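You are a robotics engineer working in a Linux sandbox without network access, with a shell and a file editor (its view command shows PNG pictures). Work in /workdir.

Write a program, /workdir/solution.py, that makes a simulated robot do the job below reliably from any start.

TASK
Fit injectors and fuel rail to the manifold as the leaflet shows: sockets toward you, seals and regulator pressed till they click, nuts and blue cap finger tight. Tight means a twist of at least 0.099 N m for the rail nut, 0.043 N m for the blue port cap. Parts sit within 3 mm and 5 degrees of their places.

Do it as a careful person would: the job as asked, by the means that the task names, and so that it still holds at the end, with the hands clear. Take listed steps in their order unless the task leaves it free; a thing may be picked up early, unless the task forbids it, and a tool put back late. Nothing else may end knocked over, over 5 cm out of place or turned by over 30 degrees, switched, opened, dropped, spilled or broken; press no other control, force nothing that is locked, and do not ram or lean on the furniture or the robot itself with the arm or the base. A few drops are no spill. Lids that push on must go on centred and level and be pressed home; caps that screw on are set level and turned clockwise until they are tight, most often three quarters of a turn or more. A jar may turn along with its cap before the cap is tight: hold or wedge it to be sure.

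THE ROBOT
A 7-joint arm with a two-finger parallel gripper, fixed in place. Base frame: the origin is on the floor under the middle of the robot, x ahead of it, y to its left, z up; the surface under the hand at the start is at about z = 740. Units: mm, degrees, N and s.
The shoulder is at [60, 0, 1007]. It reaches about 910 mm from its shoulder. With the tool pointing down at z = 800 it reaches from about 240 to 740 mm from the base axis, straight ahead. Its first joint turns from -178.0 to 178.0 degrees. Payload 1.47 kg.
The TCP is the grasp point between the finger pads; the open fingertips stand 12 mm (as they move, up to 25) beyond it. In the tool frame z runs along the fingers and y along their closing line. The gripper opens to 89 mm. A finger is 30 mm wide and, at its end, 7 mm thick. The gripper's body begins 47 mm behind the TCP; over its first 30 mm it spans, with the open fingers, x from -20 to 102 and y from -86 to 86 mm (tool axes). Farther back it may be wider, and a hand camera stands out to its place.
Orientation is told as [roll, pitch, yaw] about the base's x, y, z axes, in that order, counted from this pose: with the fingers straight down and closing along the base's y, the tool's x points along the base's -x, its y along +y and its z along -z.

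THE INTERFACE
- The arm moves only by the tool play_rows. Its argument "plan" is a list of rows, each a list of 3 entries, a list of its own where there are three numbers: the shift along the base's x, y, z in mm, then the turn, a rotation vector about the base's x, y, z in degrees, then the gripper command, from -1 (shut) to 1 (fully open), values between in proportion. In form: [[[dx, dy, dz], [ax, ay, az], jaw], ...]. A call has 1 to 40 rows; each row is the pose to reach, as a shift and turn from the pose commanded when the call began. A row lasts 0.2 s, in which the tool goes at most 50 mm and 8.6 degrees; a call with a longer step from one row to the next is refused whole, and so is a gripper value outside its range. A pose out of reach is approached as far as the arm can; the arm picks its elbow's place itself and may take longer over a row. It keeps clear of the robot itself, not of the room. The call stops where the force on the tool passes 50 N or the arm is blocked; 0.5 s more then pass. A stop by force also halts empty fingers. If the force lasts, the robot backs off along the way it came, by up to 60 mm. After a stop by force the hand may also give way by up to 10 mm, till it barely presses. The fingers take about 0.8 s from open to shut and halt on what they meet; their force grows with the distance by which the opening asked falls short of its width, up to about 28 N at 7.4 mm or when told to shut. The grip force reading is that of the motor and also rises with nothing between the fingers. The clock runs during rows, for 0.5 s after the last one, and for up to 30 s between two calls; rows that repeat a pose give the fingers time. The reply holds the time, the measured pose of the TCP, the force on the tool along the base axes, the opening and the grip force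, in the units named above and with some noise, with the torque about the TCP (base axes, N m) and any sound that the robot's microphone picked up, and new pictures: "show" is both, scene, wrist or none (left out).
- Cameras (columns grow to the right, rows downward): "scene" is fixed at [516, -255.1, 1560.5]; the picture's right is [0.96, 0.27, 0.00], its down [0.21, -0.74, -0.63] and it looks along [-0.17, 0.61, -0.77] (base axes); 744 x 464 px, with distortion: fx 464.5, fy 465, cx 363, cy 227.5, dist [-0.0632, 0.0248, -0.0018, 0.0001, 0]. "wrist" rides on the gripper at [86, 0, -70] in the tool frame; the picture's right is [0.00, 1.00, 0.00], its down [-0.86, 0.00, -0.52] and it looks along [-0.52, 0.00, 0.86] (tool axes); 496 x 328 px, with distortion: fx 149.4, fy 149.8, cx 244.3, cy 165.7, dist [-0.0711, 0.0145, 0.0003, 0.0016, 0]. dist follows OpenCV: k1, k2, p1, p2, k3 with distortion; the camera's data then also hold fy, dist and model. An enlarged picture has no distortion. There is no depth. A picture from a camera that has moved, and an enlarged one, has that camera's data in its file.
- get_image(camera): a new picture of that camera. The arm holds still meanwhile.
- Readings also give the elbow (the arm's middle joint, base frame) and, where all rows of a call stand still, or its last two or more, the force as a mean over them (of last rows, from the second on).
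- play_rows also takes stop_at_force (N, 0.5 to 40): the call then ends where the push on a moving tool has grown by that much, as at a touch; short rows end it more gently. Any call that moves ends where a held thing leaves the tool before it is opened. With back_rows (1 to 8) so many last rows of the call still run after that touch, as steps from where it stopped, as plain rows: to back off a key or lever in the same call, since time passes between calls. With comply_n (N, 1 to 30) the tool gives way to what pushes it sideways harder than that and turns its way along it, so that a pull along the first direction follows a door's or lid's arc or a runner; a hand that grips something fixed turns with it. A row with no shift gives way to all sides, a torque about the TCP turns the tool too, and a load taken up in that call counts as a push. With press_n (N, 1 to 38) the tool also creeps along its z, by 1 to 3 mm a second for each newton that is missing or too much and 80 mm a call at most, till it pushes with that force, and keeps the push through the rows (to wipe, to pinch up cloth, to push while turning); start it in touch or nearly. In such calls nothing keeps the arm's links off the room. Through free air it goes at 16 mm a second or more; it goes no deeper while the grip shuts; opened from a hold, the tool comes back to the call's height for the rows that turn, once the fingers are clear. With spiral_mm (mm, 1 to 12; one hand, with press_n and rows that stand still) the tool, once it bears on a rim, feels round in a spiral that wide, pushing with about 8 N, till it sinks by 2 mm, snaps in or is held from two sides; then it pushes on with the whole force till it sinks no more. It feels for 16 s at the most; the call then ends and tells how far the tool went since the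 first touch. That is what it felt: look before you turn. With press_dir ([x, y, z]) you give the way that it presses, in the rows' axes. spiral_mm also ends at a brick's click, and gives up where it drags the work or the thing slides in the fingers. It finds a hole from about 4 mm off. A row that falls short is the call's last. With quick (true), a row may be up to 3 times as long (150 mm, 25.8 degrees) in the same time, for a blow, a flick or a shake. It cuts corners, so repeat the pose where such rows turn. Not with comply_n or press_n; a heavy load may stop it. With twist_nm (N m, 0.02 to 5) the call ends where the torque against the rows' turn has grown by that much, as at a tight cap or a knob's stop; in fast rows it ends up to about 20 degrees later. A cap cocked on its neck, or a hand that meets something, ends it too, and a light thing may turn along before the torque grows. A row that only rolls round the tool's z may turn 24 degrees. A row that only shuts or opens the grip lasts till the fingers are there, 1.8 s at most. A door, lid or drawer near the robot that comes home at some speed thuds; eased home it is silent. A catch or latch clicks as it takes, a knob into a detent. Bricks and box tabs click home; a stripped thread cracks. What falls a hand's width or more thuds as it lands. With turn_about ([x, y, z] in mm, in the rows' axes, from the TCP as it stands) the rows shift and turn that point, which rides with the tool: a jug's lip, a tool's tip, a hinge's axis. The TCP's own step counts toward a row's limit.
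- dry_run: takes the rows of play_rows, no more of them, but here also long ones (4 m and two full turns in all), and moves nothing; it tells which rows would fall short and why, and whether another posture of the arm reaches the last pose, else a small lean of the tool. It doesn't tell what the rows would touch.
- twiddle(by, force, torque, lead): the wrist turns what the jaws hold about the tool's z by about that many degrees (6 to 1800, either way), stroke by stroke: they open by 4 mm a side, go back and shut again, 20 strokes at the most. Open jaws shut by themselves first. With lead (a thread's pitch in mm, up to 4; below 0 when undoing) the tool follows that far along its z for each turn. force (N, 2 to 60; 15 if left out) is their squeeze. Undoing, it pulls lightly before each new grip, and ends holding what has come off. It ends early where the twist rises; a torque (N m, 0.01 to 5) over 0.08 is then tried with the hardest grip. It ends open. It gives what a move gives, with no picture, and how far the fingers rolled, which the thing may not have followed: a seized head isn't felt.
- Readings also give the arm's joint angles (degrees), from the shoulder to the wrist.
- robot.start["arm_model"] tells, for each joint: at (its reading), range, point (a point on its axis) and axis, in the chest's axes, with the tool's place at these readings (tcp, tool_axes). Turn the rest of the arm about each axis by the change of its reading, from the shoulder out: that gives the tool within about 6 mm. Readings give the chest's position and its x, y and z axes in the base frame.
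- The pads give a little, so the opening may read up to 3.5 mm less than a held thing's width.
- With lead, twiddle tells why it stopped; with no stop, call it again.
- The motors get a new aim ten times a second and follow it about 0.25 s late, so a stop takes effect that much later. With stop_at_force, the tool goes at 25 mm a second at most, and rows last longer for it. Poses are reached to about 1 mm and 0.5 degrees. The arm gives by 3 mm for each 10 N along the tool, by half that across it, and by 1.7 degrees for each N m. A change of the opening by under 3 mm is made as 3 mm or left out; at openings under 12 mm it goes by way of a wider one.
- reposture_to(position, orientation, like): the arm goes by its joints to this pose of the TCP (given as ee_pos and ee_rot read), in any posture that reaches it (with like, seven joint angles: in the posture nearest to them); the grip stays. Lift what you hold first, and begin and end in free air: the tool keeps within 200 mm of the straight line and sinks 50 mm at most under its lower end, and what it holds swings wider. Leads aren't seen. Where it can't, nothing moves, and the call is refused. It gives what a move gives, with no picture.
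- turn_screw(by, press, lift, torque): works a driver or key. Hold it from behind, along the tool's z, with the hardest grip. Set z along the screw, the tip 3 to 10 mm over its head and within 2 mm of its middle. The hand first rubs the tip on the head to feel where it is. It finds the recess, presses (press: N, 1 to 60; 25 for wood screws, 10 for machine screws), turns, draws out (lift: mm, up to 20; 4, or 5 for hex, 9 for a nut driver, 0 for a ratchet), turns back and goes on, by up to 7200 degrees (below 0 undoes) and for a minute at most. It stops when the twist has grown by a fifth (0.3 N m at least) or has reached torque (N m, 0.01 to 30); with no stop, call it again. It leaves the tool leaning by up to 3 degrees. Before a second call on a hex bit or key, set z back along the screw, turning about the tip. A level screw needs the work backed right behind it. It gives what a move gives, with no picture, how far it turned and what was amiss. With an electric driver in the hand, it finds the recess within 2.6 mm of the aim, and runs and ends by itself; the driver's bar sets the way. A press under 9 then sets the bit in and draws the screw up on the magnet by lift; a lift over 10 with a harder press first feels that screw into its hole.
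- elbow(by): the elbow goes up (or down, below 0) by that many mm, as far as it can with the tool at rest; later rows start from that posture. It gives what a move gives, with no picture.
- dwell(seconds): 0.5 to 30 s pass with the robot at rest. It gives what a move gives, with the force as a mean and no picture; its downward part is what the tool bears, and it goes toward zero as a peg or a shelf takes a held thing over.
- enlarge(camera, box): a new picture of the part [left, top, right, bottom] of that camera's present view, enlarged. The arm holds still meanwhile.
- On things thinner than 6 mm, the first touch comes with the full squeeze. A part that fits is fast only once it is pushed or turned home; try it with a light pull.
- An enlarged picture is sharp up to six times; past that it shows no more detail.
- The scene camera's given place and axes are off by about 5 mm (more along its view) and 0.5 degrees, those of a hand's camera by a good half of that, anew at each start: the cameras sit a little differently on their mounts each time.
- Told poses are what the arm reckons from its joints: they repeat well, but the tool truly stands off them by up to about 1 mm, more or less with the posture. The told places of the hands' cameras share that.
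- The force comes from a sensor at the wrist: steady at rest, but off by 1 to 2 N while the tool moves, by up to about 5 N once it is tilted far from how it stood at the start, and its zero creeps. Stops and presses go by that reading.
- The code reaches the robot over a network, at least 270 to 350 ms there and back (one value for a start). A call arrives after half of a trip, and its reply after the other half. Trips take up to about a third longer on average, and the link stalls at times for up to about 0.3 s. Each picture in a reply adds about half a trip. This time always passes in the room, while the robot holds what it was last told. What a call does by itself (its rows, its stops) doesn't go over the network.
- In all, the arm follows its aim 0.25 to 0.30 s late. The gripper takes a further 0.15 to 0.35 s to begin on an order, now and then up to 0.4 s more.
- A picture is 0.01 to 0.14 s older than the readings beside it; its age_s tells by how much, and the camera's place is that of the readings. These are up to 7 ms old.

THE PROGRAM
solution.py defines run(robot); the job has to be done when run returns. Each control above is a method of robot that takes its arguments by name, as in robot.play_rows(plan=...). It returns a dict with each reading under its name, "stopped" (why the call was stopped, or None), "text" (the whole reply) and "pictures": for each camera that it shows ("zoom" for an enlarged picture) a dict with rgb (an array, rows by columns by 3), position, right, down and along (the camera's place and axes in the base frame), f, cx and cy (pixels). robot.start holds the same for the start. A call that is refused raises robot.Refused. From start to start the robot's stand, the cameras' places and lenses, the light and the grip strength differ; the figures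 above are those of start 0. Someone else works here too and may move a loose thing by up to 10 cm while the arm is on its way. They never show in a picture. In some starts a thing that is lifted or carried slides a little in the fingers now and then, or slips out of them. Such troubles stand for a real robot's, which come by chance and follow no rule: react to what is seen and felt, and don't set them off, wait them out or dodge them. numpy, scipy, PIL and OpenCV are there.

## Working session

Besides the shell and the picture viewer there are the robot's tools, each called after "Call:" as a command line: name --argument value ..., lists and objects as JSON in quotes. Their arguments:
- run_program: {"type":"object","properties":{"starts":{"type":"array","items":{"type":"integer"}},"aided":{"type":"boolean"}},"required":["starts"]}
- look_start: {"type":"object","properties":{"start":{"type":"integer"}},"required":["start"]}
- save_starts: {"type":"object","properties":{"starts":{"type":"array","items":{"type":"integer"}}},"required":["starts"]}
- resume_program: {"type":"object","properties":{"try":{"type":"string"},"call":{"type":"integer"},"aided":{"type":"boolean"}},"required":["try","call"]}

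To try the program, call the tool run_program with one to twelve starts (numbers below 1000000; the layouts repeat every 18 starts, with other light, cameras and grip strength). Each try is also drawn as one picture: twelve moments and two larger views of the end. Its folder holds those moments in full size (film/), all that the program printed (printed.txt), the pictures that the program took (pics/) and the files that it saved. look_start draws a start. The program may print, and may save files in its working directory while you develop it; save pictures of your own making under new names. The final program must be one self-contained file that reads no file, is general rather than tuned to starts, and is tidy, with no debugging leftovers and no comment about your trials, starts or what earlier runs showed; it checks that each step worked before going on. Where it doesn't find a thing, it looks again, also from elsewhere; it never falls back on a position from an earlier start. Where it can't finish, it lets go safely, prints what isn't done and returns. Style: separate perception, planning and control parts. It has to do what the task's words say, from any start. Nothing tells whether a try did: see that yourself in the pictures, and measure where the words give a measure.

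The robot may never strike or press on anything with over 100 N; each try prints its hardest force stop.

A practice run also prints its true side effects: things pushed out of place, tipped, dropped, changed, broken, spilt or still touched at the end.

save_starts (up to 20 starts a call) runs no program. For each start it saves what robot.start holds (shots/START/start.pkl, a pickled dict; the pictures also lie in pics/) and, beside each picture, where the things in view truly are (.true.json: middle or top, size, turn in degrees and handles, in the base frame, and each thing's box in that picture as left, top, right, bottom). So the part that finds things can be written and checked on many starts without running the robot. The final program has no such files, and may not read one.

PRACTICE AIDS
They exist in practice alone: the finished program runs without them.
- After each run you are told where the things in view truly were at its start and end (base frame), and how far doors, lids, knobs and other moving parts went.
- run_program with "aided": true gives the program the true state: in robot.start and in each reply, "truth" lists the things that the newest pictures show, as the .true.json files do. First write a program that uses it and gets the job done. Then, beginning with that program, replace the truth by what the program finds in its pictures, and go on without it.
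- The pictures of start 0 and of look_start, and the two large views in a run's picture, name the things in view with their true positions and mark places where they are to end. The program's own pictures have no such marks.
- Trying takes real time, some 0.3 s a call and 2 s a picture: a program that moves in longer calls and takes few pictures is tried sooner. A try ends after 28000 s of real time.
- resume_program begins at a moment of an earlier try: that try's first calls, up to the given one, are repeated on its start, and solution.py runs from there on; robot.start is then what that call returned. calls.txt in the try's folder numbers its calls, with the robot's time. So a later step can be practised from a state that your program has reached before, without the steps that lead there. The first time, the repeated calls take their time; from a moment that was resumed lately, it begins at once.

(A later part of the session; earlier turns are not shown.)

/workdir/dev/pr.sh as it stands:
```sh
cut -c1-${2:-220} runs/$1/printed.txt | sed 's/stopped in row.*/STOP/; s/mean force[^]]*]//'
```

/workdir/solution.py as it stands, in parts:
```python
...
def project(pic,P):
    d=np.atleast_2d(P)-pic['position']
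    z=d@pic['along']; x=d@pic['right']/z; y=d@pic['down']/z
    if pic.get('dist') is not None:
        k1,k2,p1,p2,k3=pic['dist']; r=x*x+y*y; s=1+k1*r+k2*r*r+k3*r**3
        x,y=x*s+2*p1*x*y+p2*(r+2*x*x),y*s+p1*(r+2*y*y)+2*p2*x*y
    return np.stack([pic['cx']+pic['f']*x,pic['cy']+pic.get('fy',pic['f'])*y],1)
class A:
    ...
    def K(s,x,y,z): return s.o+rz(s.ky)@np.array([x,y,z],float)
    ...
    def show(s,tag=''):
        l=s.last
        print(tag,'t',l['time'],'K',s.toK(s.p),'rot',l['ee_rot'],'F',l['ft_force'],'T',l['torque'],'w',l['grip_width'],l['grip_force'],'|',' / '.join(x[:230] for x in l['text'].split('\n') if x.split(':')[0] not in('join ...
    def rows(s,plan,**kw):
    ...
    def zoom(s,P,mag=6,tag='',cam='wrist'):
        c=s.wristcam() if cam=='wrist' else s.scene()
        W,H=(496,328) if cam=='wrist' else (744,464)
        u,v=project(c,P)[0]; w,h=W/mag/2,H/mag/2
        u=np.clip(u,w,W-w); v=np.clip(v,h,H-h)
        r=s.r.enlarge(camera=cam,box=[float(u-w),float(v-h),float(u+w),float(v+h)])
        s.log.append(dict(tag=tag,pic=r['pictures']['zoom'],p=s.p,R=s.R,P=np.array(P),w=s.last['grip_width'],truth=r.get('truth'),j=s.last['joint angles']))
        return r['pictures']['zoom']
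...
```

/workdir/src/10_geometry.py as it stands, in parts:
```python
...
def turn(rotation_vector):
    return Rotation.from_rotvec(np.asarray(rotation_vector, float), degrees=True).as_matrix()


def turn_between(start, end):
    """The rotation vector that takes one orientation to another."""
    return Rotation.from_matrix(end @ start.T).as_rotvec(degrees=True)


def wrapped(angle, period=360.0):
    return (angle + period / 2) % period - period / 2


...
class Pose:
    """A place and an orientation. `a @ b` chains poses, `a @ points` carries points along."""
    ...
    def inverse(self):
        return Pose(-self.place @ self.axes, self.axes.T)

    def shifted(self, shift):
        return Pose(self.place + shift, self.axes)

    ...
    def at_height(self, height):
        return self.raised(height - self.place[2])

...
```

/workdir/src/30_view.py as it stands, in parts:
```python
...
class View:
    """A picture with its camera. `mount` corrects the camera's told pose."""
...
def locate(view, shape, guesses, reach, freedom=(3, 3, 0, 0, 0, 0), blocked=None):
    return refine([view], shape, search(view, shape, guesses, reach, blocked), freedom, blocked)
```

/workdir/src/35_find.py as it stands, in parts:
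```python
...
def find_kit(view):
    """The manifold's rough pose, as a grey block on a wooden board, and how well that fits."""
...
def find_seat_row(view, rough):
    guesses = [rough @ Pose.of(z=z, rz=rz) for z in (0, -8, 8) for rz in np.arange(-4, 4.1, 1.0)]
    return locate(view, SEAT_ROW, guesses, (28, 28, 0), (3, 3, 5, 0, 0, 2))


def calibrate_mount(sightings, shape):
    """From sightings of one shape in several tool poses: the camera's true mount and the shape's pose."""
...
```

```bash
cd /workdir && cat > src/50_arm.py <<'E'


# ======================================================================================
# Control
# ======================================================================================

class Mishap(Exception):
    """A step went otherwise than planned."""


class Arm:
    """Moves the tool to poses in the base frame, keeping track of the pose it was last told."""

    def __init__(self, robot):
        self.robot, self.reading = robot, robot.start
        self.offset = np.zeros(3)
        self.aim = self.told
        self.asked_opening = FULL_OPENING

    @property
    def told(self):
        axes = Rotation.from_euler("xyz", self.reading["ee_rot"], degrees=True).as_matrix()
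        return Pose(self.reading["ee_pos"], axes @ TOOL_DOWN)

    @property
    def pose(self):
        """The tool's pose as the hand camera's data have it."""
        return self.told.shifted(self.offset)

    @property
    def goal(self):
        return self.aim.shifted(self.offset)

    @property
    def opening(self):
        return self.reading["grip_width"]

    @property
    def force(self):
        return np.array(self.reading.get("mean force", self.reading["ft_force"]))

    def heard(self, sound):
        return any(text.startswith("heard") and sound in text for text in self.reading["text"].splitlines())

    def _path(self, goals, step):
        poses, start = [], self.aim
        for goal in goals:
            end = goal.shifted(-self.offset)
            shift, rotation = end.place - start.place, turn_between(start.axes, end.axes)
            turn_step = 20.0 if np.linalg.norm(np.cross(rotation, start.axes[:, 2])) + np.linalg.norm(shift) < 1 else 8.0
            count = int(np.ceil(max(np.linalg.norm(shift) / step, np.linalg.norm(rotation) / turn_step, 1)))
            poses += [Pose(start.place + share * shift, turn(share * rotation) @ start.axes)
                      for share in np.arange(1, count + 1) / count] + [end]
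            start = end
        return poses

    def _play(self, poses, **options):
        """Plays the poses as rows, in as many calls as it takes. False where a call was stopped."""
        jaw = 2 * self.asked_opening / FULL_OPENING - 1
        while poses:
            rows = [[(pose.place - self.aim.place).tolist(), turn_between(self.aim.axes, pose.axes).tolist(), jaw]
                    for pose in poses[:40]]
            rows = list(itertools.takewhile(lambda row: np.linalg.norm(row[1]) < 155, rows))
            self.reading = self.robot.play_rows(plan=rows, **options)
            if self.reading["stopped"]:
                self.aim = self.told
                return False
            self.aim, poses = poses[len(rows) - 1], poses[len(rows):]
        return True

    def move(self, *goals, step=40.0):
        """Goes through free air to each goal in turn, and comes to rest at the last."""
        for _ in range(2):
            poses = self._path(goals, step)
            if not self._play(poses + poses[-1:]):
                raise Mishap(f"a move was stopped: {self.reading['stopped']}")
            lag, twist = self.told.place - self.aim.place, turn_between(self.aim.axes, self.told.axes)
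            if np.linalg.norm(lag) < 2.0 and np.linalg.norm(twist) < 0.8:
                self.aim = Pose(self.aim.place + 0.25 * lag, turn(0.25 * twist) @ self.aim.axes)
                return
            self.aim, goals = self.told, goals[-1:]
        if np.linalg.norm(lag) > 4.0:
            raise Mishap("the arm does not get to its goal")

    def swing_to(self, goal, joints):
        """Goes to the goal by the joints, into the posture nearest to the given one."""
        angles = Rotation.from_matrix(goal.axes @ TOOL_DOWN).as_euler("xyz", degrees=True)
        try:
            self.reading = self.robot.reposture_to(position=goal.place.tolist(), orientation=angles.tolist(), like=joints)
        except self.robot.Refused:
            self.move(self.goal.at_height(max(self.goal.place[2], goal.place[2])))
        self.aim = self.told
        self.move(goal)

    def set_opening(self, opening):
        self.asked_opening = float(np.clip(opening, 0, FULL_OPENING))
        self._play([self.aim])


class Eyes:
    """Takes the pictures."""

    MOST_ZOOM = 6.0

    def __init__(self, arm):
        self.arm, self.robot = arm, arm.robot
        self.lens = arm.robot.start["pictures"]["wrist"]
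        self.camera_in_tool = Pose(CAMERA_PLACE, arm.told.axes.T @ View(self.lens).told.axes)
        self.mount = Pose()

    def whole(self, camera):
        picture = self.robot.get_image(camera=camera)["pictures"][camera]
        return View(picture, self.mount if camera == "wrist" else None)

    def close_up(self, points, margin=0.0):
        """The hand camera's view, enlarged as far as it still shows the points with a margin round them."""
        wide = View(self.lens)
        wide.camera = self.arm.pose @ self.camera_in_tool @ self.mount
        around = np.atleast_2d(points)[:, None] + margin * np.concatenate([np.eye(3), -np.eye(3)])
        size = np.array(wide.rgb.shape[1::-1], float)
        pixels = np.clip(wide.project(around.reshape(-1, 3)), 0, size)
        half = size / 2 * np.clip((np.ptp(pixels, axis=0) / size).max(), 1 / self.MOST_ZOOM, 0.95)
        middle = np.clip((pixels.min(0) + pixels.max(0)) / 2, half, size - half)
        box = np.concatenate([middle - half, middle + half]).tolist()
        view = View(self.robot.enlarge(camera="wrist", box=box)["pictures"]["zoom"], self.mount)
        self.arm.offset = view.told.place - self.arm.told @ CAMERA_PLACE
        return view
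E
cat > dev/hook.py <<'E'


# ---------------------------------------------------------------- DEV HOOK
import pickle as _pk, time as _time, traceback as _tb, functools as _ft
np.set_printoptions(suppress=True,precision=2,linewidth=200)
_LOG=[]; _CTX=dict(call=0,t=0,stack=[])
def _pack(pic):
    pic['id']=sum(1 for l in _LOG if l['k']=='pic')
    d={k:v for k,v in pic.items() if k!='rgb'}; d['png']=cv2.imencode('.png',pic['rgb'])[1].tobytes()
    _LOG.append(dict(k='pic',pic=d,call=_CTX['call'],stack=list(_CTX['stack']),reading=_CTX.get('reading')))
def _say(*a): print(f"[{_CTX['call']} {_CTX['t']:.0f}s]"+' '*len(_CTX['stack']),*a)
class _Spy:
    def __init__(s,robot):
        s._r=robot; s.Refused=robot.Refused; s.start=robot.start
        _LOG.append(dict(k='call',name='start',kw={},reply={k:v for k,v in robot.start.items() if k!='pictures'},call=0,stack=[]))
        for p in robot.start.get('pictures',{}).values(): _pack(p)
    def __getattr__(s,name):
        def call(**kw):
            r=getattr(s._r,name)(**kw); _CTX['call']+=1; _CTX['t']=r.get('time',_CTX['t'])
            rep={k:v for k,v in r.items() if k!='pictures'}
            if 'ee_pos' in r: _CTX['reading']={k:v for k,v in rep.items() if k not in('text','truth')}
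            _LOG.append(dict(k='call',name=name,kw=kw,reply=rep,call=_CTX['call'],stack=list(_CTX['stack'])))
            for p in (r.get('pictures') or {}).values(): _pack(p)
            heard=[l for l in r['text'].split('\n') if l.startswith('heard')]
            if heard or (r.get('stopped') and 'as much as was asked' not in r['stopped']): _say('!!',name,heard,(r.get('stopped') or '')[:150])
            return r
        return call
_vinit=View.__init__
def _v(self,picture,mount=None):
    _vinit(self,picture,mount); self.id=picture.get('id')
View.__init__=_v
def _name(shape):
    for k,v in globals().items():
        if v is shape: return k
        if getattr(v,'shape',None) is shape: return k+'.shape'
    return '?'
_refine=refine
def refine(views,shape,pose,*a,**kw):
    s=_refine(views,shape,pose,*a,**kw)
    _LOG.append(dict(k='fit',id=[v.id for v in views],cam=[(v.camera.place,v.camera.axes) for v in views],shape=_name(shape),pose=(s.pose.place,s.pose.axes),support=s.support,call=_CTX['call'],stack=list(_CTX['stack'])))
    return s
def _short(x):
    J=_CTX.get('job'); K=getattr(J,'manifold',None)
    if isinstance(x,Pose):
        p=K.inverse()@x if K is not None and np.linalg.norm(x.place)>400 else x
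        return f"P{p.place}h{p.heading:.1f}l{min(p.lean,180-p.lean):.1f}"
    if isinstance(x,Sighting): return f"S({_short(x.pose)},{x.support:.2f},#{x.view.id})"
    if hasattr(x,'name'): return str(x.name)+(_short(x.pose) if hasattr(x,'pose') and isinstance(x.pose,Pose) else '')
    if isinstance(x,(list,tuple)): return '('+','.join(_short(y) for y in x[:16])+')'
    if isinstance(x,(float,np.floating)): return f'{x:.2f}'
    if isinstance(x,(int,str,bool,type(None),np.bool_)): return str(x)
    if isinstance(x,np.ndarray) and x.size<7: return str(x)
    return type(x).__name__
def _trace(cls,quiet=()):
    for n,f in list(vars(cls).items()):
        if callable(f) and not isinstance(f,staticmethod) and not n.startswith('__') and n not in quiet:
            def wrap(n=n,f=f):
                def g(self,*a,**kw):
                    if cls.__name__=='Fitter': _CTX['job']=self
                    _CTX['stack'].append(n)
                    try: r=f(self,*a,**kw)
                    except Exception as e:
                        _CTX['stack'].pop(); _say(n,_short(a),'RAISED',type(e).__name__,str(e)[:100]); raise
                    _CTX['stack'].pop(); _say(n,_short(a),'->',_short(r)); return r
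                return g
            setattr(cls,n,wrap())
_trace(Fitter,quiet=('tool_at','travel','obstacles'))
_run=run
def run(robot):
    t0=_time.time()
    try: _run(_Spy(robot))
    finally:
        print('real',round(_time.time()-t0),'s'); _pk.dump(_LOG,open('log.pkl','wb'))
E
cat > dev/x1.py <<'E'
def tool_axes(heading, pitch=0.0, roll=0.0):
    return turn((0, 0, heading - 180)) @ TOOL_DOWN @ turn((roll, pitch, 0))
class Fitter:
    def __init__(self, robot):
        self.arm=Arm(robot); self.eyes=Eyes(self.arm); self.robot=robot
    def tool_at(self,x,y,z,heading,pitch=0,roll=0):
        return self.manifold@Pose((x,y,z),tool_axes(heading,pitch,roll))
    def find(self):
        self.manifold,score=find_kit(View(self.robot.start['pictures']['scene']))
        g=self.tool_at(0,-70,280,90); az=float(np.degrees(np.arctan2(g.place[1],g.place[0]-60)))
        self.arm.swing_to(g,[az,0,0,100,0,80,wrapped(az-self.manifold.heading-90)])
        self.arm.set_opening(20)
        v=self.eyes.close_up(self.manifold@[(-126,0,62),(126,0,62)],55)
        s=find_seat_row(v,self.manifold); self.manifold=s.pose; return s
    def calib(self):
        seat=self.manifold@Pose.of(126,0,62); S=[]
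        for d,h,p,r in ((220,90,0,0),(220,0,0,0),(220,180,0,0),(80,180,0,0),(80,90,0,0),(80,0,0,0),(145,0,0,0),(145,0,0,20),(145,0,0,-20),(145,0,22,0),(145,0,-15,0),(145,90,0,0),(145,180,0,0)):
            ax=seat.axes@tool_axes(h,p,r); self.arm.move(Pose(seat.place-d*ax[:,2],ax))
            v=self.eyes.close_up(seat.place,25); S.append(locate(v,SEAT,[seat],(8,8,0)))
        m,pose,res=calibrate_mount(S,SEAT); self.eyes.mount=m
        self.manifold=self.manifold.shifted(pose.place-seat.place)
        return m.place,turn_between(np.eye(3),m.axes),self.manifold.place,res,[s.support for s in S]
    def survey(self):
        for x in (230,0,-230):
            self.arm.move(self.tool_at(x,-70,250,90))
            self.eyes.close_up(self.manifold@[(x-170,-150,0),(x+170,-150,0),(x-170,130,0),(x+170,130,0)]); 
            self.eyes.close_up(self.manifold@[(x-100,-100,0),(x+100,100,0)]); self.eyes.whole('wrist')
    def multi(self,c,z,pts,hs=(0,90,180)):
        for h in hs:
            self.arm.move(self.tool_at(c[0],c[1],z,h))
            for p,m in pts: self.eyes.close_up(self.manifold@p,m)
def run(robot):
    f=Fitter(robot); f.find(); f.calib(); f.survey()
    f.multi((-250,-49),200,[((-264,-49,45),30),((-207,-49,6),20)],(180,90,0))
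    f.multi((-110,-50),200,[((-136,-90,40),20),((-84,26,150),20),((-84,-64,33),20)],(0,90,180))
    f.multi((110,-50),200,[((136,-90,40),20),((84,26,150),20),((84,-64,33),20)],(180,90,0))
    f.multi((235,0),200,[((206,0,6),20),((205,50,20),20),((258,-15,8),20),((262,75,30),30)],(0,90,180))
    f.arm.move(f.tool_at(0,-70,280,90)); f.eyes.whole('scene')
E
cat src/10* src/20* src/30* src/35* src/50* dev/x1.py dev/hook.py > solution.py; python3 -c "exec(open('solution.py').read())"
```

```text
(no output)
```

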